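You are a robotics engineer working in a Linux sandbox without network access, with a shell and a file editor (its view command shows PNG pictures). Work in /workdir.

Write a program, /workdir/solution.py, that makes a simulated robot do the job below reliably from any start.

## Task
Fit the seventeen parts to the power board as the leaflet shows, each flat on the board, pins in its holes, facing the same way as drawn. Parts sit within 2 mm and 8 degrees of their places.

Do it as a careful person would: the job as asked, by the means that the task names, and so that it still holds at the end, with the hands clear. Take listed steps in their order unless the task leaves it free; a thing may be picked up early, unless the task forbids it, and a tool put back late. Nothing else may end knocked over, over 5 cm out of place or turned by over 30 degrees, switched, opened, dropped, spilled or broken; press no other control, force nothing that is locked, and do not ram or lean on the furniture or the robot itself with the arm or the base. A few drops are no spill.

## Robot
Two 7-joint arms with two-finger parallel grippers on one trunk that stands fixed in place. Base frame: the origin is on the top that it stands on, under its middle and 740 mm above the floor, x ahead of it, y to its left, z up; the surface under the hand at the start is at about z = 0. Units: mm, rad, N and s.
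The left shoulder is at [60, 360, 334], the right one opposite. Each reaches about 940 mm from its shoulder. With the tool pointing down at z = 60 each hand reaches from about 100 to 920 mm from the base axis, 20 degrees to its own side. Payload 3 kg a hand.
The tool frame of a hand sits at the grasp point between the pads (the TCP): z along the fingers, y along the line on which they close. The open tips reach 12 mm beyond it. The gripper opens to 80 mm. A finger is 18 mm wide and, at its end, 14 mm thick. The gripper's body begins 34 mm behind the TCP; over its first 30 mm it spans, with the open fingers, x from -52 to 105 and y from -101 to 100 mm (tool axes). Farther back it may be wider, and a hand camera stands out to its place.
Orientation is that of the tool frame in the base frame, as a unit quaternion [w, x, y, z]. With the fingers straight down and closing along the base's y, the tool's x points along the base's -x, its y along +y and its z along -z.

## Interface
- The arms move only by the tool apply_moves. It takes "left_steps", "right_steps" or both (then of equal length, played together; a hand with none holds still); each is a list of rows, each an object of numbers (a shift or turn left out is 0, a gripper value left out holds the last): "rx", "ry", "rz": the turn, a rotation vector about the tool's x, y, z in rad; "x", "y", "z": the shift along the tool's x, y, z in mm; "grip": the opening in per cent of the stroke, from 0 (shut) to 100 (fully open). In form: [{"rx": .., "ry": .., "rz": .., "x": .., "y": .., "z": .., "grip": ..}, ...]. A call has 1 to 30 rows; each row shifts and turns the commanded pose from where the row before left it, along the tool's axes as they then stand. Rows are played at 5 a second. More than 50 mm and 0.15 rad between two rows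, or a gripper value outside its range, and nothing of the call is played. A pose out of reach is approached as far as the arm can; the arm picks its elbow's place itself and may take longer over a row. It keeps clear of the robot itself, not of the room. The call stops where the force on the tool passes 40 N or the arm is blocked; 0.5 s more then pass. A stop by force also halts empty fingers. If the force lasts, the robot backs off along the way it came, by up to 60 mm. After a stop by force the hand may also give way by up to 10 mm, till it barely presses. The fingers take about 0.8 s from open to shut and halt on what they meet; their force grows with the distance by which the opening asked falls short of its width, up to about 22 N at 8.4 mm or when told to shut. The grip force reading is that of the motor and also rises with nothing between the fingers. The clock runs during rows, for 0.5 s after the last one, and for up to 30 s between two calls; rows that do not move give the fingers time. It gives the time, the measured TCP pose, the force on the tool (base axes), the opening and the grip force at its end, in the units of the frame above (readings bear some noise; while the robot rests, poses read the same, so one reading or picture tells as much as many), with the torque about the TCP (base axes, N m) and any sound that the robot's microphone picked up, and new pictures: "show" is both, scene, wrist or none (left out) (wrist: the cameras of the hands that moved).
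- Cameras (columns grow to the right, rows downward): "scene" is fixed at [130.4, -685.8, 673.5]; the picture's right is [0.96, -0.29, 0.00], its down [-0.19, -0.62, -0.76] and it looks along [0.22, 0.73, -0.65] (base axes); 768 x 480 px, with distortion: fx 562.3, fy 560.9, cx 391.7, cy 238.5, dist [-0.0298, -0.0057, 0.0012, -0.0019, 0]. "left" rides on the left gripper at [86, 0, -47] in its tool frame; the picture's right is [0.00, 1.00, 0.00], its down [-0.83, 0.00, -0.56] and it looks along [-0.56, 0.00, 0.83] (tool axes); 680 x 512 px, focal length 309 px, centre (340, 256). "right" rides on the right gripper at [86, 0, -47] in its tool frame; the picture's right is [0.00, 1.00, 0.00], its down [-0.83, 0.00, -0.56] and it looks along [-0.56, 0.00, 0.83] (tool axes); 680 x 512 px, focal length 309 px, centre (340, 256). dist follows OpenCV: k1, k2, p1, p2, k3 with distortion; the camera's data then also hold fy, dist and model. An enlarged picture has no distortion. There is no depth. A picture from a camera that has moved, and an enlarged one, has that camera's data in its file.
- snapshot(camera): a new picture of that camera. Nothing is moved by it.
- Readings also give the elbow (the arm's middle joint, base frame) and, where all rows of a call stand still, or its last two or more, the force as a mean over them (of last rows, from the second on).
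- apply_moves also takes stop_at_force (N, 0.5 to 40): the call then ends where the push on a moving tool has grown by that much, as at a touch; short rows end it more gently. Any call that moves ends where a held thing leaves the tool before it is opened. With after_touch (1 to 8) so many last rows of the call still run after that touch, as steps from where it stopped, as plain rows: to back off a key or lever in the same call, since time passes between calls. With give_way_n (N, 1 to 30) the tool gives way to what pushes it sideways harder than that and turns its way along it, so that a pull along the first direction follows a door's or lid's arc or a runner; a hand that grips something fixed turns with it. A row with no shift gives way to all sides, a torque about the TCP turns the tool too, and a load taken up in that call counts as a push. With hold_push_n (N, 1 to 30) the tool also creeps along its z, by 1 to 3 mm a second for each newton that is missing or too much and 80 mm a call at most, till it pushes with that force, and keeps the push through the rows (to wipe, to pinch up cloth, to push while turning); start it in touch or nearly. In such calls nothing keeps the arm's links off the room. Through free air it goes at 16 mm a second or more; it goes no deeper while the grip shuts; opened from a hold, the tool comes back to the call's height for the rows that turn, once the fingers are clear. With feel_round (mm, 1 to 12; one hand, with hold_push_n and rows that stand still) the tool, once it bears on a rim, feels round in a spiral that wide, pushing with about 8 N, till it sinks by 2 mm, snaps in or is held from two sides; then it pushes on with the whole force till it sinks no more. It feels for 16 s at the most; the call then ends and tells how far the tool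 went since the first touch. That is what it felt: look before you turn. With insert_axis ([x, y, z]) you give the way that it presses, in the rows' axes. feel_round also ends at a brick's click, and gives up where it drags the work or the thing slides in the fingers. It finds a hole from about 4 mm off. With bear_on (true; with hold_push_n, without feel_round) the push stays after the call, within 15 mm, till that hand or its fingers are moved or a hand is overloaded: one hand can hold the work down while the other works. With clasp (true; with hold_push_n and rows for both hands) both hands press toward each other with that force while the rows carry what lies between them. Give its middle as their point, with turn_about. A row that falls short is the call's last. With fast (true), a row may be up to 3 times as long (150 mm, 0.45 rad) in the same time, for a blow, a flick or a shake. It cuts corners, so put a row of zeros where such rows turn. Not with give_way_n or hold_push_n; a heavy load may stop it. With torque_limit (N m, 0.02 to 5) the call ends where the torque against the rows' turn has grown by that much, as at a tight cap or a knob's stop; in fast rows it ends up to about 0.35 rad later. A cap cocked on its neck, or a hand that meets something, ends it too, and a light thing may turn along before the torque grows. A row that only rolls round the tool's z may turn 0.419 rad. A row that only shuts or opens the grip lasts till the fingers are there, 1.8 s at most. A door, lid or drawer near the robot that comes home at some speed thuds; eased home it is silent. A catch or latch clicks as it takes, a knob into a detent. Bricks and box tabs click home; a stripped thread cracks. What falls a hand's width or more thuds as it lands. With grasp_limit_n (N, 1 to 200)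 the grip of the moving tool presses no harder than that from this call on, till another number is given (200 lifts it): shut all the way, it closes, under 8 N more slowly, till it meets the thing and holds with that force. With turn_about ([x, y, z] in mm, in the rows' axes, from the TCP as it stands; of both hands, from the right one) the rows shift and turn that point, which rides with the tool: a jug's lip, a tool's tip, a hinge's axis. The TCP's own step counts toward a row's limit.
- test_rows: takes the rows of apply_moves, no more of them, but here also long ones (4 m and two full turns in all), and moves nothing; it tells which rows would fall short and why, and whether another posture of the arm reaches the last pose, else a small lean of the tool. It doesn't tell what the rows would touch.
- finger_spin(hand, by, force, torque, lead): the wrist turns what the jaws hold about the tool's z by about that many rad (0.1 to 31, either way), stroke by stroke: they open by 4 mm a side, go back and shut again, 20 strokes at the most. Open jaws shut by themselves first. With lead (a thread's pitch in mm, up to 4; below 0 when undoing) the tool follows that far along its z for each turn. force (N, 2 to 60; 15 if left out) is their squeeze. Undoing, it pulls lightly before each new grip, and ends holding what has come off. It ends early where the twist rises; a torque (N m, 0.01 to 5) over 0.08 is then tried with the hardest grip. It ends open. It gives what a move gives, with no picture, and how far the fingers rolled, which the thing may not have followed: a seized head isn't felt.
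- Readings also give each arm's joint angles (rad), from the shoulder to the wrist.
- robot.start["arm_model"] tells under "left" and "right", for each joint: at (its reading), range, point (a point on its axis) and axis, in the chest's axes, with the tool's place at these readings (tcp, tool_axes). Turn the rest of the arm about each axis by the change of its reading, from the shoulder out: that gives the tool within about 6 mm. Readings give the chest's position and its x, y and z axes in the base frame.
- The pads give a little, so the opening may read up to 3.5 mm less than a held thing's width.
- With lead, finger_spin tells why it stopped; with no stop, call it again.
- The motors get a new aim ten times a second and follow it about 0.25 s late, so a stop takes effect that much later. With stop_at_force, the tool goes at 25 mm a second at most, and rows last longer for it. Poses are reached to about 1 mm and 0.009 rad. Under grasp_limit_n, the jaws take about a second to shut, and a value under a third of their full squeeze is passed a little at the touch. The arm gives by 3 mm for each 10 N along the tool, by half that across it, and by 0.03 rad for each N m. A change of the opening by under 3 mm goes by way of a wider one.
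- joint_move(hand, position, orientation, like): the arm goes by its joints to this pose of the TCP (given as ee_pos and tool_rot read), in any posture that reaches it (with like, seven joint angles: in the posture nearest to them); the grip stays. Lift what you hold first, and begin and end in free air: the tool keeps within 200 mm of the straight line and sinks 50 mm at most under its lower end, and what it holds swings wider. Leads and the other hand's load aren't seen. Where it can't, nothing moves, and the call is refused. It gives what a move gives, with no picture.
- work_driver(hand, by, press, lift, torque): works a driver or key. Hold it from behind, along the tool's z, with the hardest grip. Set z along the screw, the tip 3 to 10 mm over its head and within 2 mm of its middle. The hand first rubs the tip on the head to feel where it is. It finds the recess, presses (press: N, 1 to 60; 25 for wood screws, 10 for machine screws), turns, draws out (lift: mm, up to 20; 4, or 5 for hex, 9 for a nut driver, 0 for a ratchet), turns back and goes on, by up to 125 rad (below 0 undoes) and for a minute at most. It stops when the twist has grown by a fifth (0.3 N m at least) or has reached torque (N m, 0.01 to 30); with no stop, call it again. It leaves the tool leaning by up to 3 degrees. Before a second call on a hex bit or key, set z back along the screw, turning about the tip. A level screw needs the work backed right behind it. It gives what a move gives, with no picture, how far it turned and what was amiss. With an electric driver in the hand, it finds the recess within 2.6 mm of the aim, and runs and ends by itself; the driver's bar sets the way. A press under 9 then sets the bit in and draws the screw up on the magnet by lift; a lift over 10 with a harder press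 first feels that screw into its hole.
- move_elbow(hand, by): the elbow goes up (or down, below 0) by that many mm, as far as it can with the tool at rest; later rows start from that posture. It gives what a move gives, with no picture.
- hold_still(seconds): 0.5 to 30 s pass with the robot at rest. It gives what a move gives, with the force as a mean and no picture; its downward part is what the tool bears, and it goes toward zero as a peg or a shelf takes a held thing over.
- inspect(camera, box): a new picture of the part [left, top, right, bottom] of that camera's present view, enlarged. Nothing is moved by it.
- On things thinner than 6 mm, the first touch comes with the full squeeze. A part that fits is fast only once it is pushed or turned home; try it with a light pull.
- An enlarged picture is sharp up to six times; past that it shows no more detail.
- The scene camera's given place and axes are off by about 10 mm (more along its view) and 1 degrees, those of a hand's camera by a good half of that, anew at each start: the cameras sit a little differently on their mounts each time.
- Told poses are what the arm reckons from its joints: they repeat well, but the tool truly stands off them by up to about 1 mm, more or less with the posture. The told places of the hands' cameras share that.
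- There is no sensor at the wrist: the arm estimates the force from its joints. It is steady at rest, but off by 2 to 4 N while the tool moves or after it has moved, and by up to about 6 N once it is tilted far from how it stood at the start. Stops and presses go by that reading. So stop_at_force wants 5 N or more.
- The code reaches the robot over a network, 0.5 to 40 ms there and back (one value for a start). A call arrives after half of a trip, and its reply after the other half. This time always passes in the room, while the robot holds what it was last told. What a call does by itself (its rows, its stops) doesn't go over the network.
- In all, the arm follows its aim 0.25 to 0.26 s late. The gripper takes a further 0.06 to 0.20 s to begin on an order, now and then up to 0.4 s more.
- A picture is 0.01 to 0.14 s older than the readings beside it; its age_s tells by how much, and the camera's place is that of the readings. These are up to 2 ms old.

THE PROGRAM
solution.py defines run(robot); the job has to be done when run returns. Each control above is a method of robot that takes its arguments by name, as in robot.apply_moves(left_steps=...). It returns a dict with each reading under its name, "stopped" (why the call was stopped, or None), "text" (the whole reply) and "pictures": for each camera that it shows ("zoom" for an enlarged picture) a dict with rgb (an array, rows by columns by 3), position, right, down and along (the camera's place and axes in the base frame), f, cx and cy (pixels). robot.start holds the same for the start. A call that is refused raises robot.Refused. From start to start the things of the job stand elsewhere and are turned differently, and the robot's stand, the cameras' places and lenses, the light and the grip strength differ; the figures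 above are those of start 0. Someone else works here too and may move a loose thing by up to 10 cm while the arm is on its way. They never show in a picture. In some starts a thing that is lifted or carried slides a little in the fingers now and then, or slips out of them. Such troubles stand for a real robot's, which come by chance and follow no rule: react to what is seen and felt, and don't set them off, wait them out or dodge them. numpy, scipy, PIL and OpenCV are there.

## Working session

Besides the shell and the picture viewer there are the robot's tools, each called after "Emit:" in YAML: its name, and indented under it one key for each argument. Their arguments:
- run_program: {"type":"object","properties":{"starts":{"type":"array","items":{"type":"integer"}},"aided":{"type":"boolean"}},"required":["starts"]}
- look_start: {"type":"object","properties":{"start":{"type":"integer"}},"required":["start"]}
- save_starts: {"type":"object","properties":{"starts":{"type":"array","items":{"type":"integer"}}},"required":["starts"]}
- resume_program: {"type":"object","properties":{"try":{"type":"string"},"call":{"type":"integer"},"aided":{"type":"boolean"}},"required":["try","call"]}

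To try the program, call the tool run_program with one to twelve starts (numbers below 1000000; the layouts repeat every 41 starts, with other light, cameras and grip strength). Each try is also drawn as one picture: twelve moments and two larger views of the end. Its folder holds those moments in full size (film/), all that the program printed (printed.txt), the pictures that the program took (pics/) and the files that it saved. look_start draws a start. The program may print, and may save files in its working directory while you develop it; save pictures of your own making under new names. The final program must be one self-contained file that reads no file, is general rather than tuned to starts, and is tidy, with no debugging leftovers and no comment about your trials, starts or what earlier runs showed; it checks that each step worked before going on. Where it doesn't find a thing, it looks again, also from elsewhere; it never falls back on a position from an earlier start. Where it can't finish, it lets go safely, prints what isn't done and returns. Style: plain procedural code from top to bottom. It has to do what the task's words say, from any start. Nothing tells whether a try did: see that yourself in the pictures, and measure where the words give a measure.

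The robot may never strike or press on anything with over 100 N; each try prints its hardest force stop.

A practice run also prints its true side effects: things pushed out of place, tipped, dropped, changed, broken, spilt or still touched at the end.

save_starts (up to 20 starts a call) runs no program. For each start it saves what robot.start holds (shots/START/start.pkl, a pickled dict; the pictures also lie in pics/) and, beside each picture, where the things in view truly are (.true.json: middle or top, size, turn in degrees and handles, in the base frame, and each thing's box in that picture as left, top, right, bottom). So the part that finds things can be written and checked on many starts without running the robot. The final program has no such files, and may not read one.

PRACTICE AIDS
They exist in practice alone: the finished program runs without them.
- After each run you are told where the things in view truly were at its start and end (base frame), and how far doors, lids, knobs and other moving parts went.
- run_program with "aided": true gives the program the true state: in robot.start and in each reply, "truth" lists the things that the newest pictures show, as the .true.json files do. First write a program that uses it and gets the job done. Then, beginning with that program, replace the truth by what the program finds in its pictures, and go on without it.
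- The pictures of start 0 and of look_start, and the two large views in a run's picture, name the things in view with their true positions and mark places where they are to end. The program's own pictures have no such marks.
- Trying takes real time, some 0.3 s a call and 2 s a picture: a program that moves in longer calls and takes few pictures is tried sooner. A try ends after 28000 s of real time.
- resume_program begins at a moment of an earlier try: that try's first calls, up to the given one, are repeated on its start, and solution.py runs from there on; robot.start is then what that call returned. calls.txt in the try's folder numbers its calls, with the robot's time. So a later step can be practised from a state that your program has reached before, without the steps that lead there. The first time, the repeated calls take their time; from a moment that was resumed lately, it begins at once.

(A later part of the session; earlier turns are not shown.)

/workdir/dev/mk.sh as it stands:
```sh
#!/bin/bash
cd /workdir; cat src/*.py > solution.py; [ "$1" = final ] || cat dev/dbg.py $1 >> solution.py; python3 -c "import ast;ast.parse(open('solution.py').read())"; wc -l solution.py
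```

```bash
cd /workdir && cat src/50_look.py src/55_find.py
```

```text
# ---------------------------------------------------------------- looking

def hands_for(point):
    """The hands in the order in which they suit a place; the one at work is favoured."""
    def unease(hand):
        working = apart(tool(hand), links(hand, PARKED)[6])[0] > 10
        return abs(length(point[:2] - (60, 360 * SIDE[hand])) - 500) - 150 * working
    return sorted(HANDS, key=unease)


def look(hand, point, span, distance, judge, target=None):
    """Takes the camera to the reachable view of the point that the judge likes best, and takes a picture."""
    heading = np.arctan2(-tool(hand)[0, 1], tool(hand)[1, 1])
    yaw, tilt, right, down, stretch = grid(np.radians(np.arange(0, 360, 30)), np.radians((0, 17, 34)), (-0.45, 0, 0.45),
                                           (-0.35, -0.05), (1.0, 1.5)).T
    goals = spin(2, heading + yaw) @ FINGERS_DOWN @ spin(1, tilt)
    cameras = goals @ cell.mounts[hand]
    toward = -(cameras[:, :3, :3] @ unit(np.c_[right, down, np.ones_like(right)])[..., None])[..., 0]
    goals[:, :3, 3] = point + toward * distance * stretch[:, None] - cameras[:, :3, 3]
    shift, turn = apart(goals, tool(hand))
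    boxes, sight = obstacles(), point + toward[:, None] * np.geomspace(14, distance, 14)[:, None]
    hidden = np.clip(8 - point_gaps(sight, obstacles(target)).min((1, 2)), 0, 8) / 8
    fingered = np.maximum(down + span / 2 / (distance * stretch) - 0.3, 0)
    costs = judge(goals, toward) + 0.5 * turn + shift / 500 + 3 * hidden + 8 * fingered + 2 * (stretch - 1)
    for batch in np.array_split(np.argsort(costs), 12):
        batch = batch[box_gaps(goals[batch], hand_boxes(width_of(hand)), boxes).min(1) > 18]
        if len(batch):
            joints, effort = postures(hand, goals[batch], boxes)
            for index in np.argsort(effort + costs[batch])[:2]:
                if np.isfinite(effort[index]) and go(hand, joints[index]):
                    return take_picture(hand, point, span)
    return None


def fresh_view(point, pictures, height, gap):
    """A judge that likes views from that high an angle which lie the gap away from those of the pictures."""
    def judge(goals, toward):
        costs = 3 * np.abs(np.arcsin(np.clip(toward[:, 2], -1, 1)) - height)
        for picture in pictures:
            between = np.arccos(np.clip(toward @ unit(camera_of(picture)[:3, 3] - point), -1, 1))
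            costs += 6 * np.maximum(gap - between, 0)
        return costs
    return judge


def hole_matches(picture, plate, shift, reach):
    """For each hole in the picture, how much the spots round its expected place look like one, every 0.25 mm."""
    half = int((reach + 3) * 4)
    offsets = np.dstack([*np.meshgrid(*[np.arange(-half, half + 1) / 4] * 2), np.zeros((2 * half + 1,) * 2)]) + shift
    radius = np.hypot(*np.mgrid[-12:13, -12:13]) / 4
    pattern = np.select([radius < 1.1, radius < 2.3], [0, 1], 0.25 if plate.kind == "board" else 1)
    pattern, red, matches = cv2.GaussianBlur(np.float32(pattern), (0, 0), 1.2), np.float32(picture.rgb[..., 0]), {}
    for index, hole in enumerate(plate.holes):
        if np.all(np.abs(pixels(picture, apply(plate.pose, hole + shift)) - (340, 256)) < (328, 244)):
            flat = cv2.remap(red, np.float32(pixels(picture, apply(plate.pose, offsets + hole))), None, cv2.INTER_CUBIC)
            matches[index] = cv2.matchTemplate(flat, pattern, cv2.TM_CCOEFF_NORMED)
    return matches


def peak(match):
    """The offset in mm of a match's best place from its middle, and its height."""
    row, column = np.add(np.unravel_index(match[1:-1, 1:-1].argmax(), match[1:-1, 1:-1].shape), 1)
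    fine = [(after - before) / 2 / max(2 * here - before - after, abs(after - before), 1e-6)
            for before, here, after in (match[row, column - 1:column + 2], match[row - 1:row + 2, column])]
    return np.r_[(np.add((column, row), fine) - len(match) // 2) / 4, 0], match[row, column]


def find_holes(picture, plate, reach):
    """The holes that show in the picture: their places on the board or pad, and in the picture."""
    matches = hole_matches(picture, plate, np.zeros(3), reach)
    if len(matches) < 2:
        return np.zeros((0, 3)), np.zeros((0, 2))
    votes = sum(cv2.dilate(np.maximum(match, 0) ** 4, np.ones((5, 5))) for match in matches.values())
    shift = peak(cv2.GaussianBlur(votes, (0, 0), 2))[0]
    peaks = {index: peak(match) for index, match in hole_matches(picture, plate, shift, 2.5).items()}
    good = [index for index in peaks if peaks[index][1] > 0.65]
    seen = plate.holes[good] + shift + np.reshape([peaks[index][0] for index in good], (-1, 3))
    return plate.holes[good], pixels(picture, apply(plate.pose, seen))


def calibrate(hand, guess):
    """Finds how the hand's camera sits, and the board's pose as this arm reckons it, from views of the holes."""
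    def assume(values):
        cell.mounts[hand] = CAMERA_MOUNT @ frame(values[:3], values[3:6])
        board.pose = guess @ frame(values[6:9], values[9:12])

    def errors(values):
        assume(values)
        # For each picture, the tool truly stands a little off its reading.
        strays = values[12:].reshape(-1, 3)
        misses = [np.arcsinh(pixels(picture, apply(board.pose, holes) + stray) - spots).ravel()
                  for (picture, holes, spots), stray in zip(found, strays)]
        return np.concatenate(misses + [values / np.r_[4, 4, 9, [0.01] * 3, 30, 30, 0.1, 5e-4, 5e-4, 0.1, [0.7] * 12]])

    def judge(goals, toward):
        costs = 3 * np.abs(toward[:, 2] - 0.93)
        for picture in pictures:
            costs += 4 * np.maximum(1.1 - apart(goals, picture.tool)[1], 0)
            costs += np.abs(goals[:, 2, 2] - picture.tool[2, 2]) < 0.08
        return costs

    pictures, found, values = [], [], np.zeros(24)
    board = cell.boards[hand] = SimpleNamespace(kind="board", pose=guess, holes=holes_for(PLACES))
    while len(found) < 4 and len(pictures) < 9:
        picture, sightings = look(hand, guess[:3, 3], 190, 240, judge), []
        if picture is None:
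            break
        pictures.append(picture)
        # The camera may sit far off along its view, and the holes then seem to lie wider or closer.
        for depth in (0,) if found else range(-24, 25, 8):
            assume(values + depth * np.eye(24)[2])
            sightings.append(find_holes(picture, board, 24))
        holes, spots = max(sightings, key=lambda sighting: len(sighting[0]))
        if len(holes) >= 14:
            found.append((picture, holes, spots))
            values = least_squares(errors, values, x_scale="jac").x
        assume(values)
    return len(found) >= 3


def fit_holes(picture, plate, slack):
    """The pose of the board or pad as its holes in the picture give it, and how many of them bear that out."""
    def errors(change):
        misses = pixels(picture, apply(nudged(plate.kind, plate.pose, change), holes)) - spots
        return np.r_[misses.ravel(), change / slack]

    holes, spots = find_holes(picture, plate, 3 * slack[0])
    fit = least_squares(errors, np.zeros(6), loss="soft_l1", f_scale=0.7, x_scale=slack)
    count = (length(fit.fun[:-6].reshape(-1, 2)) < 1.5).sum()
    return nudged(plate.kind, plate.pose, fit.x * (count > 1)), count


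def fit_fixture(kind, views, about, xs, ys, yaws):
    """The best fit of a fixture among level poses about the given one."""
    choices = grid(xs, ys, [0], [0], [0], np.radians(yaws))
    poses = search(kind, about @ frame(choices[:, :3], choices[:, 3:]), views, np.array([10, 10, 0, 0, 0, 0.08]))
    pose = polish(kind, poses[0], views, (9, 9, 0.01, 1e-5, 1e-5, 0.1))
    return SimpleNamespace(kind=kind, pose=pose, holes=holes_for(PLACES if kind == "board" else []),
                           doubt=3.0 if kind == "leaflet" else 0.5)


def is_over(pad, points, margin=0.0):
    return np.all(np.abs(apply(inverse(pad.pose), points))[..., :2] < np.add((80, 76.5), margin), -1)


def find_pad(hand, pad):
    """Finds just where a foam pad lies now, since it slides easily, and which kit's holes it has."""
    centre, steps = np.r_[pad.pose[:2, 3], FOAM_TOP], range(-100, 101, 20)
    picture = look(hand, centre, 250, 250, fresh_view(centre, [], 70 * DEGREE, 0))
    if picture is None:
        return
    view = prepare(picture, [thing for thing in cell.fixtures if thing is not pad], centre, 1000, 1.2)
    rough = fit_fixture("pad", [view], frame(centre, turn_of(pad.pose) * (0, 0, 1)), steps, steps, range(-36, 37, 12))
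    kits = [SimpleNamespace(kind="pad", pose=rough.pose, holes=holes_for(kit)) for kit in KITS]
    poses, counts = zip(*[fit_holes(picture, kit, (3, 3, 0.1, 1e-4, 1e-4, 0.03)) for kit in kits])
    if max(counts) > 5:
        shift = poses[np.argmax(counts)] @ inverse(pad.pose)
        for thing in [part for part in cell.parts if is_over(pad, middle_of(part))] + [pad]:
            thing.pose = shift @ thing.pose
        pad.holes = kits[np.argmax(counts)].holes
        map_ground()


def find_pads_near(hand, point):
    for pad in cell.fixtures[1:3]:
        if is_over(pad, point, 45):
            find_pad(hand, pad)


def wide_picture(hand, y):
    """A picture of the whole table from high up; it also gives the colour cast of the hand's camera."""
    joints, effort = postures(hand, (frame((330, y, 400)) @ FINGERS_DOWN @ spin(1, 14 * DEGREE))[None], obstacles())
    if np.isfinite(effort[0]):
        go(hand, joints[0])
    picture = take_picture(hand)
    colours = cv2.blur(picture.rgb[:330, 120:560].astype(np.float32), (5, 5))[::3, ::3].reshape(-1, 3) + 1
    usual = np.median(colours, 0)
    for _ in range(4):
        usual = np.median(colours[np.argsort(length(np.log(colours / usual)))[:len(colours) // 3]], 0)
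    cell.tints[hand] = usual
    return picture


def fit_board(pictures):
    views = [prepare(picture, []) for picture in pictures]
    return fit_fixture("board", views, frame((0, 0, BOARD_TOP)), range(140, 520, 20), range(-660, 661, 20),
                       range(-120, -59, 12))


def fit_surroundings(pictures, board):
    """Finds the foam pad on each side of the board and the leaflet behind it."""
    views = [prepare(picture, [board]) for picture in pictures]
    under, level = frame([(*board.pose[:2, 3], height) for height in (0, FOAM_TOP)])
    aside = np.arange(200, 381, 20)
    things = [fit_fixture("pad", views, level, range(-120, 121, 20), ys, range(-126, -53, 12))
              for ys in (aside, -aside)]
    things.append(fit_fixture("leaflet", views, under, range(90, 260, 15), range(-160, 161, 20), range(-24, 25, 6)))
    cell.fixtures = [board] + things
    map_ground()


def set_up(y):
    """Finds the board, the pads and the leaflet from a first look at y, and calibrates; tells whether that worked."""
    cell.fixtures, cell.wall, cell.unknown = [], 610, [box((150, 700), (-1200, 1200), (0, 290))]
    cell.mounts = dict.fromkeys(HANDS, CAMERA_MOUNT)
    for hand in HANDS:
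        draw_back(hand)
    pictures = [wide_picture("right", y)]
    board = fit_board(pictures)
    pictures.append(wide_picture("right", np.clip(board.pose[1, 3] - 130, -630, 0)))
    fit_surroundings(pictures, fit_board(pictures))
    board = cell.fixtures[0]
    cell.wall = board.pose[0, 3] + 395
    cell.unknown = [box((150, 900), (board.pose[1, 3] + 610, 1500), (0, 200))]
    if not calibrate("right", board.pose) or not calibrate("left", cell.boards["right"].pose):
        return False
    pictures.append(wide_picture("left", np.clip(board.pose[1, 3] + 130, -120, 60)))
    board.pose = frame((cell.boards["left"].pose - cell.boards["right"].pose)[:3, 3] / 2) @ cell.boards["right"].pose
    fit_surroundings(pictures, board)
    return True


def look_over(point, span=250, height=75 * DEGREE):
    """Two steep pictures of the table round a point, from one hand."""
    for hand in hands_for(point):
        pictures = []
        for _ in range(2):
            fresh = fresh_view(point, pictures, height, 32 * DEGREE)
            picture = look(hand, point, span, 300, lambda goals, toward: fresh(goals, toward) + 2 * goals[:, 0, 1] ** 2)
            pictures += [picture] * (picture is not None)
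        if pictures:
            return pictures
    return []


# ---------------------------------------------------------------- finding the parts

# The paints that give parts away, the plainest first: how much of it must show, and the kinds that it may mean.
MARKS = {"yellow": (0.3, ["film capacitor", "transformer"]), "blue": (0.25, ["can capacitor"]),
         "copper": (0.2, ["choke"]), "green": (0.3, ["terminal block"]), "red": (0.25, ["red socket"]),
         "ivory": (0.25, ["white socket"]), "metal": (0.17, ["heat sink"]), "black": (0.35, ["relay", "buzzer"])}
WORK_AREA = (290, 535)


def middle_of(part):
    return apply(part.pose, MIDDLES[part.kind])


def in_work_area(point):
    behind, aside, _ = apply(inverse(cell.fixtures[3].pose), point)
    return np.all(np.abs(point - cell.fixtures[0].pose[:3, 3])[:2] < WORK_AREA) and (behind < 2 or abs(aside) > 218)


def hints(picture):
    """The places where the picture shows something that may be a part: its paint, how plainly, and where."""
    view = prepare(picture, all_but(None), on_level(picture, (340, 256), 0), 1000, 0.7)
    scale = view.focal / np.median(view.distance)
    plain = np.isin(view.paints, [PAINT_NAMES.index(name) for name in ("table", "foam")])
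    free = ~np.isin(view.paints, [PAINT_NAMES.index(name) for name in ("any", "paper", "drawing")])
    found = []
    for paint, (least, _) in MARKS.items():
        shown, size = view.evidence[PAINT_NAMES.index(paint)], 5 * scale
        if paint == "metal":
            shown, size = np.where(plain, length(view.fields[2]), 3 * shown), 10 * scale
        heat = cv2.GaussianBlur(np.maximum(shown, 0) * free, (0, 0), size, borderType=cv2.BORDER_CONSTANT)
        heat -= cv2.blur(heat, (int(12 * size),) * 2)
        tops = (heat > 0.6 * least) & (heat == cv2.dilate(heat, np.ones((int(10 * scale) * 2 + 1,) * 2)))
        for row, column in np.argwhere(tops):
            point = camera_of(view)[:3, 3] + unit(rays(view, (column, row))) * (view.distance[row, column] - 12)
            if in_work_area(point):
                found.append((paint, heat[row, column] / least, point))
    return found


def views_of(point, pictures, things, reach=45.0, grain=0.5):
    """Up to three views of the point, all from the hand whose pictures show it best."""
    def room(picture):
        spot = pixels(picture, point)
        return np.minimum(spot, (680, 512) - spot).min()

    hand = max(HANDS, key=lambda hand: sum(np.clip(room(other), 0, 50) for other in pictures if other.hand == hand))
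    ranked = sorted((other for other in pictures if other.hand == hand and room(other) > 10), key=room, reverse=True)
    return [prepare(picture, things, point, reach, grain) for picture in ranked[:3]]


def gap_to(point, things):
    gaps = [point_gaps(apply(inverse(thing.pose), point), BOUNDS[thing.kind]).min() for thing in things]
    return min(gaps, default=np.inf)


def missing(kind):
    return sum(place[0] == kind for place in PLACES) - sum(part.kind == kind for part in cell.parts)


def times_refuted(part):
    return sum(kind == part.kind and length(point - middle_of(part)) < 12 for kind, point in cell.refuted)


def fin_ends_quality(sink, views):
    """How well the ends of a heat sink's fins show; a pad's rim has long edges like theirs, but no such ends."""
    model = cell.models[sink.kind]
    ends = SimpleNamespace(**vars(model) | {"edges": model.edges[np.abs(model.edges[:, 5]) < 0.5]})
    return np.divide(*agreement(sink.kind, sink.pose[None], views, 3, ends))[0]


def spot_parts(pictures, least):
    """Adds the missing parts that the pictures show, with at least that quality, to the known ones."""
    def belief(part):
        return part.quality - 0.15 * times_refuted(part)

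    found = [hint for picture in pictures for hint in hints(picture)]
    tried, doubtful = [], []
    for paint, plainness, point in sorted(found, key=lambda hint: (hint[1] < 1, list(MARKS).index(hint[0]), -hint[1])):
        kinds = MARKS[paint][1]
        known = any(paint == other and length(point - place) < 12 for other, place in tried)
        likely = [part.kind for part in doubtful if belief(part) > 0.25 and plainness < 1]
        if known or not any(missing(kind) > likely.count(kind) for kind in kinds) or gap_to(point, cell.parts) < 5:
            continue
        tried.append((paint, point))
        views = views_of(point, pictures, all_but(None))
        if views:
            part = max((fit_part(kind, views, point) for kind in kinds), key=lambda part: part.score)
            if part.kind == "heat sink":
                part.quality = min(part.quality, fin_ends_quality(part, views) + 0.33)
            if in_work_area(middle_of(part)) and times_refuted(part) < 2 + 2 * (part.quality > 0.4):
                (cell.parts if belief(part) > 0.4 and missing(part.kind) else doubtful).append(part)
    for part in sorted(doubtful, key=belief, reverse=True):
        if part.quality > least and missing(part.kind) and gap_to(middle_of(part), cell.parts) > 4:
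            cell.parts.append(part)


def survey():
    """Finds the pads and all the loose parts anew, over the whole work area; each time from other places."""
    centre = np.r_[cell.fixtures[0].pose[:2, 3], 10] + cell.random.uniform(-1, 1, 3) * (35, 60, 0) * bool(cell.parts)
    pictures = []
    for row, y in enumerate((420, 210, 0, -210, -420)):
        for x in (-95, 95)[::(-1) ** row]:
            pictures += look_over(centre + (x, y, 0))
        if row % 2:
            pad = cell.fixtures[1 + row // 2]
            find_pad(hands_for(pad.pose[:3, 3])[0], pad)
    cell.parts = [part for part in cell.parts if part.place]
    spot_parts(pictures, 0.06)


def look_again(point, sure=True):
    """Finds the loose parts near the point anew, and looks everywhere if one that was surely there is then missing."""
    count = len(cell.parts)
    find_pads_near(hands_for(point)[0], point)
    pictures = look_over(point)
    cell.parts = [part for part in cell.parts if part.place or length(middle_of(part) - point) > 60]
    spot_parts(pictures, 0.22)
    if len(cell.parts) < count - (not sure):
        survey()


def seat_of(hand, place):
    """The pose in which a part sits rightly at its place, as that arm reckons."""
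    return cell.boards[hand].pose @ frame((*place[1:], 0))


def open_places():
    return [place for place in PLACES if not any(part.place == place for part in cell.parts)]


def place_of(hand, part):
    """The open place at which the part sits, if any; it can only be flat there with all its pins in the holes."""
    for place in open_places():
        pose = inverse(seat_of(hand, place)) @ part.pose
        distance, angle = mismatch(part.kind, pose, np.eye(4))
        flat = pose[2, 3] < 2 and pose[2, 2] > np.cos(7 * DEGREE)
        if place[0] == part.kind and flat and distance < 4 and angle < 25 * DEGREE:
            return place
    return None


def examine(hand, part):
    """Finds a part's pose from close by, and its place if it sits at one; tells whether it is where it was thought."""
    find_pads_near(hand, middle_of(part))
    point, views, seen, part.place = middle_of(part), [], part, None
    on_board, fitted = ground_at(point)[1] > 20, place_of(hand, part)
    for height in np.radians((58, 52, 42, 42)):
        picture = look(hand, point, 85, 150, fresh_view(point, views, height, 58 * DEGREE), part)
        views += [prepare(picture, all_but(part), point, 42, lenient=on_board)] if picture else []
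        if picture and len(views) > 1:
            seen = fit_part(part.kind, views, point, 8, part.pose if fitted else seen.pose)
            plain = seen.quality < 0.1 or seen.lead > 13 and seen.quality > 0.3
            if plain and (not fitted or place_of(hand, seen) and seen.quality > 0.1):
                break
    if seen.quality < (0.05 if fitted and place_of(hand, seen) else 0.15 if times_refuted(part) or part.laid else 0.3):
        cell.refuted += [(part.kind, point)] * (1 + (seen.quality < 0.1))
        look_again(point, part.quality > 0.3)
        return False
    part.pose, part.quality, part.place = seen.pose, seen.quality, place_of(hand, seen)
    return True
```

```bash
cd /workdir && ls dev start0 start0/pics; cat src/10_geom.py | sed -n 1,72p; cat src/40_vision.py
```

```text
dev:
bak
base.py
c8.py
cal0.py
cal1.py
cal2.py
cal_start0.pkl
dbg.py
dims.py
dims2.py
ed.py
exp.py
fails.py
feels.py
kin.py
lg.sh
lib.py
meas.py
mk.sh
mont.py
pads.py
see.py
slips.py
sm.py
t1.py
t2.py
t3.py
t4.py
t5.py
t6.py
t7.py
t8.py
track.py
v8.py

start0:
pics

start0/pics:
000_left.json
000_left.png
000_right.json
000_right.png
000_scene.json
000_scene.png
# ---------------------------------------------------------------- geometry

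def frame(place=(0, 0, 0), turn=(0, 0, 0)):
    """Poses from places and rotation vectors."""
    place, turn = np.broadcast_arrays(np.asarray(place, float), np.asarray(turn, float))
    poses = np.zeros(place.shape[:-1] + (4, 4))
    poses[..., :3, :3] = Rotation.from_rotvec(turn.reshape(-1, 3).copy()).as_matrix().reshape(place.shape + (3,))
    poses[..., :3, 3] = place
    poses[..., 3, 3] = 1
    return poses


def spin(axis, angles):
    """Turns about the x (0), y (1) or z (2) axis."""
    return frame(turn=np.multiply.outer(angles, np.eye(3)[axis]))


def inverse(poses):
    return np.linalg.inv(poses)


def apply(poses, points):
    """The points, given in the axes of each pose, in the outer axes."""
    points = np.asarray(points)
    if points.ndim == 1:
        return poses[..., :3, :3] @ points + poses[..., :3, 3]
    return points @ poses[..., :3, :3].swapaxes(-1, -2) + poses[..., None, :3, 3]


def length(vectors):
    return np.linalg.norm(vectors, axis=-1)


def unit(vectors):
    return vectors / np.maximum(length(vectors), 1e-9)[..., None]


def turn_of(pose):
    return Rotation.from_matrix(pose[..., :3, :3]).as_rotvec()


def apart(first, second):
    """The distance and the angle between poses."""
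    trace = (first[..., :3, :3] * second[..., :3, :3]).sum((-1, -2))
    return length(first[..., :3, 3] - second[..., :3, 3]), np.arccos(np.clip((trace - 1) / 2, -1, 1))


def grid(*values):
    """Every combination of the given values, one in a row."""
    return np.array(list(itertools.product(*values)), float)


def box(xs, ys, zs, pose=np.eye(4), margin=0.0):
    """A box that spans the given ranges in the axes of the pose and is rounded outward by the margin."""
    spans = np.array([xs, ys, zs], float)
    return pose @ frame(spans.mean(1)), np.abs(spans[:, 1] - spans[:, 0]) / 2, margin


def stacked(boxes):
    return [np.array(column) for column in zip(*boxes)]


def point_gaps(points, boxes):
    """The distance from each point to each box."""
    poses, halves, margins = stacked(boxes)
    into = inverse(poses)
    beyond = [np.maximum(np.abs(points @ into[:, axis, :3].T + into[:, axis, 3]) - halves[:, axis], 0)
              for axis in range(3)]
    return np.sqrt(sum(np.square(beyond))) - margins


def box_gaps(poses, riders, boxes, far=30.0):
# ---------------------------------------------------------------- pictures

def camera_of(picture):
    return picture.tool @ cell.mounts[picture.hand]


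def pixels(picture, points):
    """Where the points show in the picture."""
    local = apply(inverse(camera_of(picture)), points)
    return local[..., :2] / np.maximum(local[..., 2:], 1.0) * picture.focal + picture.centre


def rays(picture, places):
    """The directions, in the base frame, in which the picture's pixels look; each is 1 deep."""
    flat = (np.asarray(places, float) - picture.centre) / picture.focal
    return np.concatenate([flat, np.ones_like(flat[..., :1])], -1) @ camera_of(picture)[:3, :3].T


def on_level(picture, places, height):
    """The points at that height that the pixels show."""
    eye, directions = camera_of(picture)[:3, 3], rays(picture, places)
    return eye + directions * (height - eye[2]) / np.minimum(directions[..., 2:], -1e-3)


def take_picture(hand, point=None, span=0.0):
    """A picture from the hand's camera: its whole view, or enlarged so that it is span high round the point."""
    picture = SimpleNamespace(hand=hand, tool=tool(hand), opening=width_of(hand), focal=309.0, centre=(340, 256))
    if point is None:
        shot = cell.robot.snapshot(camera=hand)["pictures"][hand]
    else:
        depth = apply(inverse(camera_of(picture)), point)[2]
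        half = np.array([340, 256]) * np.clip(picture.focal * span / depth / 512, 1 / 6, 0.99)
        middle = np.clip(pixels(picture, point), half, (680, 512) - half)
        shot = cell.robot.inspect(camera=hand, box=np.r_[middle - half, middle + half].tolist())["pictures"]["zoom"]
    picture.rgb, picture.focal, picture.centre = shot["rgb"], shot["f"], np.array([shot["cx"], shot["cy"]]) - 0.5
    return picture


def backdrop(view, things):
    """For each pixel, the paint and the distance of the nearest known thing: table, fixture, part or robot."""
    rows, columns = view.rgb.shape[:2]
    places = np.stack(np.meshgrid(np.arange(columns), np.arange(rows)), -1)
    eye, directions = camera_of(view)[:3, 3], unit(rays(view, places)).astype(np.float32)
    distance = eye[2] / np.maximum(-directions[..., 2], 1e-3)
    paints = np.full((rows, columns), PAINT_NAMES.index("table"))
    solids = [(paint, thing.pose, corners) for thing in things for paint, corners in SOLIDS[thing.kind]
              if thing.kind not in PINS]
    boxes = [(thing.pose @ pose, half, 0.7) for thing in things if thing.kind in PINS
             for pose, half, _ in BOUNDS[thing.kind]]
    boxes += [(view.tool @ pose, half, margin + 0.5) for pose, half, margin in finger_boxes(view.opening)]
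    boxes += [(pose, half, 0.85 * margin) for pose, half, margin in furniture()[2:] if margin < 100]
    solids += [("any", pose, grid(*zip(-half - margin, half + margin))) for pose, half, margin in boxes]
    for paint, pose, corners in solids:
        corners = apply(pose, corners)
        spots = pixels(view, corners)
        (left, top), (right, bottom) = np.clip([spots.min(0), spots.max(0) + 2], 0, (columns, rows)).astype(int)
        if left < right and top < bottom:
            window = np.s_[top:bottom, left:right]
            planes = np.unique(ConvexHull(corners - eye).equations.round(4), axis=0).astype(np.float32)
            rates = np.moveaxis(directions[window] @ planes[:, :3].T, 2, 0) + 1e-9
            reach = -planes[:, 3, None, None] / rates
            enter = np.where(rates < 0, reach, 0).max(0)
            hit = (enter > 0) & (enter < np.where(rates > 0, reach, np.inf).min(0)) & (enter < distance[window])
            distance[window][hit], paints[window][hit] = enter[hit], PAINT_NAMES.index(paint)
    return paints, distance


def paint_misses(colours, shade):
    """How far each pixel's colour is from each paint; from 1 on, it is not that paint, even in that deep a shade."""
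    hue, saturation, brightness = cv2.split(cv2.cvtColor(colours, cv2.COLOR_RGB2HSV))
    level = np.log(brightness + 0.02)
    misses = []
    for own_hue, stray, pale, deep, dark, light in PAINTS.values():
        miss = np.maximum(float(np.log(dark * shade + 1e-3)) - level, level - float(np.log(light))) / 0.25
        miss = np.maximum(miss, np.maximum(pale - saturation, saturation - deep) / 0.12)
        misses.append(np.maximum(miss, (np.abs(np.abs(np.abs(hue - own_hue) - 180) - 180) - stray) / 10))
    return np.maximum(np.array(misses, np.float32), 0)


def slopes(colours, blur):
    """The colours' slopes along the columns and the rows, in units of the picture's grain."""
    smooth = np.log(cv2.GaussianBlur(colours, (0, 0), blur) + 0.3)
    across, down = cv2.Scharr(smooth, -1, 1, 0, scale=1 / 32), cv2.Scharr(smooth, -1, 0, 1, scale=1 / 32)
    grain = 1.5 * np.median(np.sqrt((across ** 2 + down ** 2).sum(2))[::3, ::3]) + 0.004
    return across / grain, down / grain


def edge_field(colours):
    """The thin edges of a picture: their strength times the cosine and the sine of twice their angle."""
    across, down = slopes(colours, 0.7)
    field = np.dstack([(down ** 2 - across ** 2).sum(2), -2 * (across * down).sum(2)])
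    strength, angle = np.sqrt(length(field)), np.arctan2(-field[..., 1], -field[..., 0]) / 2
    thin = cv2.Canny(*[np.int16(100 * strength * wave(angle)) for wave in (np.cos, np.sin)], 80, 160, L2gradient=True)
    return (unit(field) * ((thin > 0) * strength ** 2 / (strength ** 2 + 2.0))[..., None]).astype(np.float32)


def prepare(picture, things, point=None, reach=50.0, grain=0.4, lenient=False):
    """A piece of the picture round the point, with its edges and with what speaks for and against each paint."""
    view = SimpleNamespace(**vars(picture))
    if point is not None:
        scale = picture.focal / apply(inverse(camera_of(picture)), point)[2]
        limits = np.array(picture.rgb.shape[1::-1])
        low = np.clip(pixels(picture, point) - reach * scale, 0, limits - 24).astype(int)
        high = np.clip(pixels(picture, point) + reach * scale, low + 24, limits).astype(int)
        zoom = min(1 / (scale * grain), 1.0)
        view.rgb = cv2.resize(picture.rgb[low[1]:high[1], low[0]:high[0]].astype(np.float32), None, fx=zoom, fy=zoom,
                              interpolation=cv2.INTER_AREA)
        view.focal, view.centre = picture.focal * zoom, (picture.centre - low + 0.5) * zoom - 0.5
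    view.paints, view.distance = backdrop(view, things)
    colours = (view.rgb / cell.tints[picture.hand]).astype(np.float32)
    expected = np.array([GROUND_BRIGHTNESS.get(name, 0) for name in PAINTS])[view.paints]
    if (expected > 0).mean() > 0.05:
        colours /= np.float32(np.quantile(colours.max(2)[expected > 0] / expected[expected > 0], 0.55) + 1e-3)
    misses = paint_misses(cv2.GaussianBlur(colours, (0, 0), 0.7), 0.4 if lenient else 1.0)
    matches = np.maximum(1 - misses, 0)
    bare = np.take_along_axis(matches, view.paints[None], 0)
    evidence = matches * (1 - bare) - (1 - matches) * np.clip(misses / 3, bare, 1)
    view.evidence = np.minimum(evidence, PAINT_WORTH[:, None, None])
    # Bare metal that stands over the board may mirror it.
    metal = view.evidence[PAINT_NAMES.index("metal")]
    metal[lenient & (view.paints == PAINT_NAMES.index("board")) & (metal < -0.15)] = -0.15
    borders = cv2.morphologyEx(view.paints.astype(np.uint8), cv2.MORPH_GRADIENT, np.ones((5, 5)))
    busy = (borders > 0) | ~np.isin(view.paints, [PAINT_NAMES.index(name) for name in ("table", "foam")])
    field = edge_field(colours) * np.where(busy, 0.9 if lenient else 0.5, 1).astype(np.float32)[..., None]
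    blurred = [cv2.GaussianBlur(field, (0, 0), blur) * blur * 2.6 for blur in (4.0, 2.0, 1.0)]
    view.fields = [field / np.maximum(length(field), 1)[..., None] for field in blurred]
    view.colours = colours
    return view


# ---------------------------------------------------------------- matching models to pictures

def agreement(kind, poses, views, level, model=None):
    """How well the views agree with a thing in each pose, and the most that they could; level 0 is rough, 3 exact."""
    model, middle = model or cell.models[kind], MIDDLES[kind]
    scores, ideal = np.zeros(len(poses)), np.zeros(len(poses))
    for view in views:
        local = inverse(camera_of(view)) @ poses
        eyes = -np.einsum("nij,ni->nj", local[:, :3, :3], local[:, :3, 3])
        if level == 3:
            drawn = np.array([sketch(model, eye, 500) for eye in eyes])
        else:
            used, which = np.unique(((eyes - middle) @ DIRECTIONS.T).argmax(1), return_inverse=True)
            for index in set(used) - set(model.sketches):
                model.sketches[index] = sketch(model, middle + 400 * model.spacing * DIRECTIONS[index], 120)
            drawn = np.array([model.sketches[index][:, ::3 - level] for index in used])[which]
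        turn, shift = local[:, :3, :3].astype(np.float32), local[:, :3, 3:].astype(np.float32)
        edges, along, faces = turn @ drawn[:, :3] + shift, turn @ drawn[:, 3:6], turn @ drawn[:, 6:9] + shift
        (edge_spots, edge_seen), (face_spots, face_seen) = spots_of(view, edges), spots_of(view, faces)
        right, down = (along[:, :2] * edges[:, 2:] - edges[:, :2] * along[:, 2:]).swapaxes(0, 1)
        field = view.fields[min(level, 2)].reshape(-1, 2).take(edge_spots, 0)
        lined = field[..., 0] * (right ** 2 - down ** 2) + field[..., 1] * 2 * right * down
        lined /= right ** 2 + down ** 2 + 1e-9
        paints = drawn[:, 9].astype(np.int32)
        painted = view.evidence.take(paints * view.paints.size + face_spots)
        edge_weight, face_weight = drawn[:, 10, 0], drawn[:, 11, 0] * 0.15 / model.spacing
        scores += edge_weight * ((lined - 0.25) * edge_seen).mean(1) + face_weight * (painted * face_seen).mean(1)
        shown = 0.3 + 0.7 * np.maximum(edge_seen.mean(1), face_seen.mean(1))
        ideal += shown * (0.75 * edge_weight + face_weight * PAINT_WORTH[paints].mean(1))
    return scores / len(views), ideal / len(views)


def spots_of(view, points):
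    """The pixel numbers of points given in the camera's axes, and whether they are in the view and not hidden."""
    rows, columns = view.paints.shape
    scale = np.float32(view.focal) / np.maximum(points[:, 2], 1)
    column = (points[:, 0] * scale + np.float32(view.centre[0] + 0.5)).astype(np.int32)
    row = (points[:, 1] * scale + np.float32(view.centre[1] + 0.5)).astype(np.int32)
    inside = (column > 0) & (column < columns) & (row > 0) & (row < rows)
    spots = (row * columns + column) * inside
    return spots, inside & ((points ** 2).sum(1) < (view.distance.take(spots) + 5) ** 2)


def map_ground():
    """Notes the least and the greatest height of the ground near each mm: for bodies, and for pins, which sink in."""
    heights = np.zeros((2400, 1000), np.uint8)
    tops = [apply(plate.pose @ pose, half * [(1, 1, 1), (1, -1, 1), (-1, -1, 1), (-1, 1, 1)])
            for plate in cell.fixtures[:3] for pose, half, _ in BOUNDS[plate.kind]]
    for corners in sorted(tops, key=lambda corners: corners[:, 2].mean()):
        cv2.fillConvexPoly(heights, np.int32(np.round(corners[:, :2] + (200, 1200))), round(corners[:, 2].mean()))
    pierced = heights * (heights != FOAM_TOP)
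    for board in cell.fixtures[:1]:
        columns, rows = np.int32(np.round(apply(board.pose, board.holes)[:, :2] + (200, 1200))).T
        pierced[rows, columns] = 0
    cell.ground = np.array([[cv2.erode(layer, np.ones((size, size))), cv2.dilate(heights, np.ones((5, 5)))]
                            for layer, size in ((heights, 5), (pierced, 15))])


def ground_at(points, layer=0):
    columns, rows = np.moveaxis(np.clip(points[..., :2] + (200.5, 1200.5), 0, (999, 2399)).astype(int), -1, 0)
    return cell.ground[layer].reshape(2, -1).take(rows * 1000 + columns, 1)


def lowered(kind, poses):
    """The poses moved up or down until the part touches what is under it."""
    if kind not in PINS:
        return poses
    body, pins = apply(poses, cell.models[kind].body), apply(poses, cell.models[kind].tips)
    rises = np.maximum((ground_at(body) - body[..., 2]).max(-1), (ground_at(pins, 1) - pins[..., 2]).max(-1))
    poses = poses.copy()
    poses[:, 2, 3] += np.clip(0, *rises)
    return poses


def nudged(kind, poses, changes):
    """The poses shifted and turned about the thing's middle, along the base's axes."""
    result = frame(turn=changes[..., 3:]) @ poses
    result[..., :3, 3] += apply(poses, MIDDLES[kind]) + changes[..., :3] - apply(result, MIDDLES[kind])
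    return result


def levelled(kind, pose):
    """The pose turned onto the side of the part that it is nearest to lying on."""
    up = pose[:3, np.abs(pose[2, :3]).argmax()]
    axis = np.cross(up * np.sign(up[2]), (0, 0, 1))
    return nudged(kind, pose, np.r_[0, 0, 0, unit(axis) * np.arcsin(length(axis))])


def mismatch(kind, poses, pose):
    """The distance of the middles and the angle between poses, where a half turn that changes nothing doesn't count."""
    first, second = poses @ frame(MIDDLES[kind]), pose @ frame(MIDDLES[kind])
    distance, angle = apart(first, second)
    if kind == "buzzer":
        angle = np.arccos(np.clip(first[..., :3, 2] @ second[:3, 2], -1, 1))
    elif kind not in POLAR_KINDS:
        angle = np.minimum(angle, apart(first, second @ spin(2, np.pi))[1])
    return distance, angle


def quality_of(kind, pose, views):
    return np.divide(*agreement(kind, pose[None], views, 3))[0]


def lead_of(kind, poses, scores):
    """By how much the best pose beats those that are turned otherwise."""
    return scores.max() - scores[mismatch(kind, poses, poses[scores.argmax()])[1] > 0.5].max(initial=0)


def best_of(kind, poses, views):
    return poses[agreement(kind, poses, views, 3)[0].argmax()]


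def best_few(kind, poses, scores, count, distance, angle):
    """The best poses that differ from each other by the distance or the angle."""
    poses, kept = poses[np.argsort(-scores)[:1500]], []
    while len(poses) and len(kept) < count:
        kept.append(poses[0])
        distances, angles = mismatch(kind, poses, poses[0])
        poses = poses[(distances > distance) | (angles > angle)]
    return np.array(kept)


def climb(kind, poses, views, level, spread, rounds, resting=True):
    """Improves each pose by trying ever smaller random changes."""
    for index in range(rounds):
        changes = cell.random.normal(size=(len(poses), 24, 6)) * spread * 0.8 ** index
        changes *= cell.random.random(changes.shape) < 0.6
        changes[:, 0] = 0
        tried = nudged(kind, poses[:, None], changes).reshape(-1, 4, 4)
        tried = lowered(kind, tried) if resting else tried
        scores = agreement(kind, tried, views, level)[0].reshape(len(poses), -1)
        poses = tried.reshape(len(poses), -1, 4, 4)[np.arange(len(poses)), scores.argmax(1)]
    return poses, scores.max(1)


def search(kind, seeds, views, spread, resting=True):
    """The few poses near the seeds that agree best with the views."""
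    seeds = lowered(kind, seeds) if resting else seeds
    poses = best_few(kind, seeds, agreement(kind, seeds, views, 0)[0], 24, 2.5 * spread[0], 0.45)
    poses = best_few(kind, *climb(kind, poses, views, 0, spread, 4, resting), 10, spread[0], 0.25)
    poses = best_few(kind, *climb(kind, poses, views, 1, spread * 0.5, 5, resting), 4, spread[0], 0.25)
    return best_few(kind, *climb(kind, poses, views, 2, spread * 0.25, 4, False), 3, spread[0], 0.25)


def polish(kind, pose, views, slack=(3, 3, 3, 0.2, 0.2, 0.2), reaches=(3, 2, 1.5, 1, 1)):
    """Draws the model's edges onto the nearest edges in the views; slack is how far the given pose may be off."""
    model, total, steps = cell.models[kind], np.zeros(6), np.arange(-7, 7.1, 0.5)
    outlines = [outline(model, apply(inverse(pose), camera_of(view)[:3, 3])) for view in views]
    for reach in reaches:
        normal = np.diag(1 / np.square(slack))
        pull, nearness = -normal @ total, np.exp(-(steps[1:-1] / reach) ** 2 / 2)
        for view, edges in zip(views, outlines):
            if not hasattr(view, "slopes"):
                view.slopes = slopes(view.colours, 0.7)
            points = apply(pose, edges[:, :3])
            spots = pixels(view, points)
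            across = unit(pixels(view, apply(pose, edges[:, :3] + 0.1 * edges[:, 3:])) - spots) @ [(0, 1), (-1, 0)]
            line = (spots[:, None] + steps[:, None] * across[:, None]).astype(np.float32)
            right, down = (cv2.remap(slope, line, None, cv2.INTER_CUBIC) for slope in view.slopes)
            cosine, sine = across.T[:, :, None, None]
            strength = np.maximum(length(right * cosine + down * sine) - length(down * cosine - right * sine), 0)
            before, here, after = strength[:, :-2], strength[:, 1:-1], strength[:, 2:]
            worth = (here > before) * (here >= after) * here ** 2 / (here ** 2 + 6) * nearness
            at = np.arange(len(points)), worth.argmax(1)
            fine = 0.25 * (after - before)[at] / np.maximum((2 * here - before - after)[at], 1e-6)
            offsets = steps[1:-1][at[1]] + fine
            weights = worth[at] * spots_of(view, apply(inverse(camera_of(view)), points).T[None])[1][0] * 0.5
            moves = 10 * ((pixels(view, points + 0.1 * np.eye(3)[:, None]) - spots) * across).sum(2).T
            rates = np.c_[moves, np.cross(points - apply(pose, MIDDLES[kind]), moves)]
            normal += rates.T @ (rates * weights[:, None])
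            pull += rates.T @ (np.clip(offsets, -8, 8) * weights)
        change = np.linalg.solve(normal, pull)
        pose, total = nudged(kind, pose, change), total + change
    return pose


def quarter_turns(kind):
    """The ways to turn a part onto another of its sides."""
    turns = frame(turn=Rotation.create_group("O").as_rotvec())
    return np.concatenate([turns @ roll for roll in spin(2, np.radians((0, 30, 60) if kind in ROUND_KINDS else (0,)))])


def view_merits(kind, pose, views):
    """Each view's agreement with the pose, and the most that it could be, where each view may be off by about a mm."""
    shifted = [polish(kind, pose, [view], (0.1, 0.1, 0.1, 1e-3, 1e-3, 1e-3), (3, 2, 1)) for view in views]
    return [np.mean(agreement(kind, np.array([pose, own]), [view], 3), 1) for own, view in zip(shifted, views)]


def rolled_can(pose, views, trust=0.0):
    """A can's pose rolled to where its pins show and where blue is lacking on its side and top rim, and its lead."""
    kind, angles = "can capacitor", np.radians(np.arange(-180, 180, 4))
    rings = [((0, -11, height), (0, -1, 0), 0.4, 1) for height in (10, 24)] + [((0, -9.8, 32), (0, 0, 1), 0.2, 2)]
    scores = -trust * np.minimum(np.abs(angles), 1)
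    for view in views:
        poses = polish(kind, pose, [view], (0.5, 0.5, 0.5, 1e-3, 1e-3, 1e-3), (5, 3, 2, 1)) @ spin(2, angles)
        local, blue = inverse(camera_of(view)) @ poses, 0
        for place, normal, glancing, weight in rings:
            points = apply(local, place)
            (spots,), (seen,) = spots_of(view, points.T[None])
            facing = np.clip(3 * (-(unit(points) * (local[:, :3, :3] @ normal)).sum(1) - glancing), 0, 1)
            blue += weight * facing * seen * view.evidence[PAINT_NAMES.index("blue")].take(spots)
        scores += (agreement(kind, poses, [view], 3)[0] - sum(np.roll(blue, by) for by in range(-7, 8))) / len(views)
    poses = pose @ spin(2, angles)
    return poses[scores.argmax()], lead_of(kind, poses, scores)


def fit_part(kind, views, point, reach=10.0, guess=None):
    """The part of that kind near the point as the views show it, with its score and its lead over other poses."""
    middle, turns = frame(MIDDLES[kind]), quarter_turns(kind)
    spread = np.array([2.5, 2.5, 2.5, 0.2, 0.2, 0.2])
    rests = (spin(2, np.radians((0, 22, 45, 68)))[:, None] @ turns).reshape(-1, 4, 4) @ inverse(middle)
    steps = np.linspace(-reach, reach, int(reach / 2.5) + 1)
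    seeds = (frame(point + grid(steps, steps, [0]))[:, None] @ rests).reshape(-1, 4, 4)
    poses = [polish(kind, pose, views) for pose in [*search(kind, seeds, views, spread), guess] if pose is not None]
    best = best_of(kind, np.array(poses), views)
    alike = np.abs(np.abs(turns[:, :3, :3]) @ SIZES[kind] - SIZES[kind]).max(1) < 5.5
    alike = np.abs(turns[:, 2, 2]) > 0.9 if kind in ROUND_KINDS else alike
    flips, scores = climb(kind, best @ middle @ turns[alike] @ inverse(middle), views, 2, spread * 0.3, 3, False)
    others = [*best_few(kind, flips, scores, 4, 3, 0.4), *lowered(kind, levelled(kind, best)[None])]
    poses = np.array(poses + [polish(kind, pose, views) for pose in others])
    merits = np.array([view_merits(kind, pose, views) for pose in poses])
    scores, ideal = merits.mean(1).T
    hovers = np.abs(lowered(kind, poses) - poses)[:, 2, 3]
    scores -= np.clip(hovers - 2, 0, 5) * 0.05 * ideal
    index = scores.argmax()
    pose, lead = poses[index], lead_of(kind, poses, scores)
    if kind == "can capacitor":
        pose, own_lead = rolled_can(pose, views)
        lead = min(own_lead, scores[index] - scores[poses[:, :3, 2] @ pose[:3, 2] < 0.9].max(initial=0))
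    elif kind in POLAR_KINDS:
        halves = pose @ spin(2, [0, np.pi])
        own_scores = agreement(kind, halves, views, 3)[0]
        pose, lead = halves[own_scores.argmax()], min(lead, np.ptp(own_scores))
    shares = sorted(np.divide(*merits[index].T))
    quality = np.mean(shares + shares[1:2]) if len(views) > 2 else np.mean(shares + shares[:1]) * (len(views) / 2) ** 2
    if hovers[index] < 4:
        pose = polish(kind, lowered(kind, pose[None])[0], views, (1, 1, 0.06, 0.05, 0.05, 0.05), (3, 2, 1.5, 1))
    return SimpleNamespace(kind=kind, pose=pose, score=scores[index], quality=quality, lead=lead, doubt=0.5, place=None,
                           checked=False, laid=[])
```

```bash
cd /workdir && chmod +x dev/*.sh; dev/mk.sh final; awk 'length>120' solution.py; grep -n "open(\|pickle\|dbg\|truth\|imwrite\|print(" solution.py; python3 -m pyflakes solution.py 2>&1 | head; python3 - <<'E'
import ast,re
s=open('/workdir/solution.py').read();t=ast.parse(s)
names=[n.name for n in t.body if isinstance(n,ast.FunctionDef)]+[x.id for n in t.body if isinstance(n,ast.Assign) for x in ast.walk(n.targets[0]) if isinstance(x,ast.Name)]
print('unused',[n for n in set(names) if len(re.findall(r'\b'+n+r'\b',s))<2])
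E
cp solution.py dev/bak/final_046.py; md5sum solution.py
```

```text
2246 solution.py
370:def ease_open(hand, opening):
1945:        ease_open(hand, max(opening, width_of(hand) + 5))
2002:    ease_open(hand, widest_opening(pose, width_of(hand) + 1, obstacles(part)))
2083:        ease_open(hand, width_of(hand) + 4.5)
2238:            print("The board's holes were not found.")
2240:        print(f"Gave up, since a call was refused: {refusal}")
2246:    print("Not fitted: " + ", ".join(left) if left else "All seventeen parts are fitted.")
python3.13: No module named pyflakes
unused []
0f028c51885b13f9f2e3a42bb43c7e1f  solution.py
```

Emit:
run_program:
  starts: [648,639,640,641,642,643,644,645,635,626,650,652]

```text
start 648: the simulator could not run this start; take another

start 639: the simulator could not run this start; take another

start 640: the simulator could not run this start; take another

start 641: the simulator could not run this start; take another

start 642: the simulator could not run this start; take another

start 643: the simulator could not run this start; take another

start 644: the simulator could not run this start; take another

start 645: the program ran to its end; ended at 1652 s after 1283 calls; force stops 0; side effects: none; picture: runs/046_start645/film.png
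truly, at the start (base frame, mm): heat sink middle [430.0, 526.0, 7.0], turned 176.0 degrees; heat sink middle [215.0, 232.0, 17.0], turned 98.0 degrees; striped relay middle [386.0, 357.0, 11.0], turned 100.0 degrees; striped relay middle [267.0, 530.0, 11.0], turned -51.0 degrees; striped relay middle [213.0, 91.0, 11.0], turned -127.0 degrees; terminal block middle [321.0, 526.0, 7.0], turned 122.0 degrees; terminal block middle [428.0, 449.0, 7.0], turned -22.0 degrees; terminal block middle [283.0, 283.0, 7.0], turned 95.0 degrees; can capacitor middle [236.0, -269.0, 11.0], turned -167.0 degrees; can capacitor middle [354.0, -59.0, 11.0], turned 111.0 degrees; ring choke middle [406.0, 89.0, 15.0], turned 88.0 degrees; film capacitor middle [186.0, -259.0, 6.0], turned -121.0 degrees; film capacitor middle [201.0, -30.0, 6.0], turned -138.0 degrees; round buzzer middle [266.0, -281.0, 9.0], turned 162.0 degrees; wide white socket middle [413.0, -156.0, 9.0], turned -159.0 degrees; small red socket middle [189.0, 142.0, 5.0], turned 88.0 degrees
truly, at the end (base frame, mm): heat sink middle [363.0, 154.0, 41.0], turned -90.0 degrees; heat sink middle [363.0, 208.0, 41.0], turned -89.0 degrees; transformer middle [361.0, 98.0, 37.0], turned -90.0 degrees; striped relay middle [312.0, 136.0, 30.0], turned -90.0 degrees; striped relay middle [312.0, 174.0, 30.0], turned -90.0 degrees; striped relay middle [312.0, 212.0, 30.0], turned -90.0 degrees; terminal block middle [263.0, 174.0, 30.0], turned -90.0 degrees; terminal block middle [263.0, 136.0, 30.0], turned -90.0 degrees; terminal block middle [263.0, 212.0, 30.0], turned -90.0 degrees; can capacitor middle [364.0, 45.0, 38.0], turned -90.0 degrees; can capacitor middle [324.0, 23.0, 38.0], turned -91.0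 degrees; ring choke middle [312.0, 98.0, 35.0], turned -90.0 degrees; film capacitor middle [267.0, 66.0, 32.0], turned -90.0 degrees; film capacitor middle [267.0, 98.0, 32.0], turned -91.0 degrees; round buzzer middle [315.0, 62.0, 28.0], turned -90.0 degrees; wide white socket middle [286.0, 25.0, 28.0], turned 90.0 degrees
All seventeen parts are fitted.

start 635: the simulator could not run this start; take another

start 626: the simulator could not run this start; take another

start 650: the simulator could not run this start; take another

start 652: the simulator could not run this start; take another
```

```bash
cd /workdir; ls -la --time-style=full-iso runs | tail -16; for d in runs/046*; do echo "$d: $(ls $d | tr '\n' ' ')"; done; ls runs/046_start645/pics | wc -l; du -sh runs/046_start645; df -h /workdir /tmp | cat; free -m; uptime; ps aux --sort=-%mem | head -6 | cut -c1-160
```

```text
drwxr-xr-x   2 agent agent  4096 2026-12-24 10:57:09.397358267 +0000 045_start513
drwxr-xr-x   2 agent agent  4096 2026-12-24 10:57:09.677358279 +0000 045_start514
drwxr-xr-x   2 agent agent 12288 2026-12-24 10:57:10.805358327 +0000 045_start515
drwxr-xr-x   4 agent agent  4096 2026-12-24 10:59:10.449363373 +0000 046_start626
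drwxr-xr-x   4 agent agent  4096 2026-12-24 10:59:33.205364333 +0000 046_start635
drwxr-xr-x   4 agent agent  4096 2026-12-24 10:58:34.325361849 +0000 046_start639
drwxr-xr-x   4 agent agent  4096 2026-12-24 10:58:32.925361790 +0000 046_start640
drwxr-xr-x   4 agent agent  4096 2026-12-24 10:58:34.295482908 +0000 046_start641
drwxr-xr-x   4 agent agent  4096 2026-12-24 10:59:34.313364380 +0000 046_start642
drwxr-xr-x   4 agent agent  4096 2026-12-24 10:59:32.225364292 +0000 046_start643
drwxr-xr-x   4 agent agent  4096 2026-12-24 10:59:09.730068043 +0000 046_start644
drwxr-xr-x   4 agent agent  4096 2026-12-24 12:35:31.385607203 +0000 046_start645
drwxr-xr-x   4 agent agent  4096 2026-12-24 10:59:09.841363347 +0000 046_start648
drwxr-xr-x   4 agent agent  4096 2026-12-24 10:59:32.909364320 +0000 046_start650
drwxr-xr-x   4 agent agent  4096 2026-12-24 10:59:07.869363264 +0000 046_start652
drwxr-xr-x   2 agent agent  4096 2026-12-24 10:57:10.033358294 +0000 chain
runs/046_start626: pics printed.txt solution.py 
runs/046_start635: pics printed.txt solution.py 
runs/046_start639: pics printed.txt solution.py 
runs/046_start640: pics printed.txt solution.py 
runs/046_start641: pics printed.txt solution.py 
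runs/046_start642: pics printed.txt solution.py 
runs/046_start643: pics printed.txt solution.py 
runs/046_start644: pics printed.txt solution.py 
runs/046_start645: calls.txt film film.png pics printed.txt solution.py 
runs/046_start648: pics printed.txt solution.py 
runs/046_start650: pics printed.txt solution.py 
runs/046_start652: pics printed.txt solution.py 
568
131M	runs/046_start645
Filesystem      Size  Used Avail Use% Mounted on
/dev/vda        252G  6.0G   76G   8% /
/dev/vda        252G  6.0G   76G   8% /
               total        used        free      shared  buff/cache   available
Mem:            3984         320        3638          13         257        3664
Swap:              0           0           0
 12:35:57 up  1:48,  0 users,  load average: 0.01, 0.16, 4.01
USER       PID %CPU %MEM    VSZ   RSS TTY      STAT START   TIME COMMAND
root         1  1.3  0.3  64808 12868 ?        S<Ll 10:47   1:28 /process_api --firecracker-init --addr 0.0.0.0:2024 --max-ws-buffer-size 32768 --block-local-co
agent     4702  0.0  0.1   7112  4224 ?        R    12:35   0:00 ps aux --sort=-%mem
agent     4704  0.0  0.0   7696  3348 ?        S    12:35   0:00 cut -c1-160
agent     4703  0.0  0.0   7696  3228 ?        S    12:35   0:00 head -6
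```

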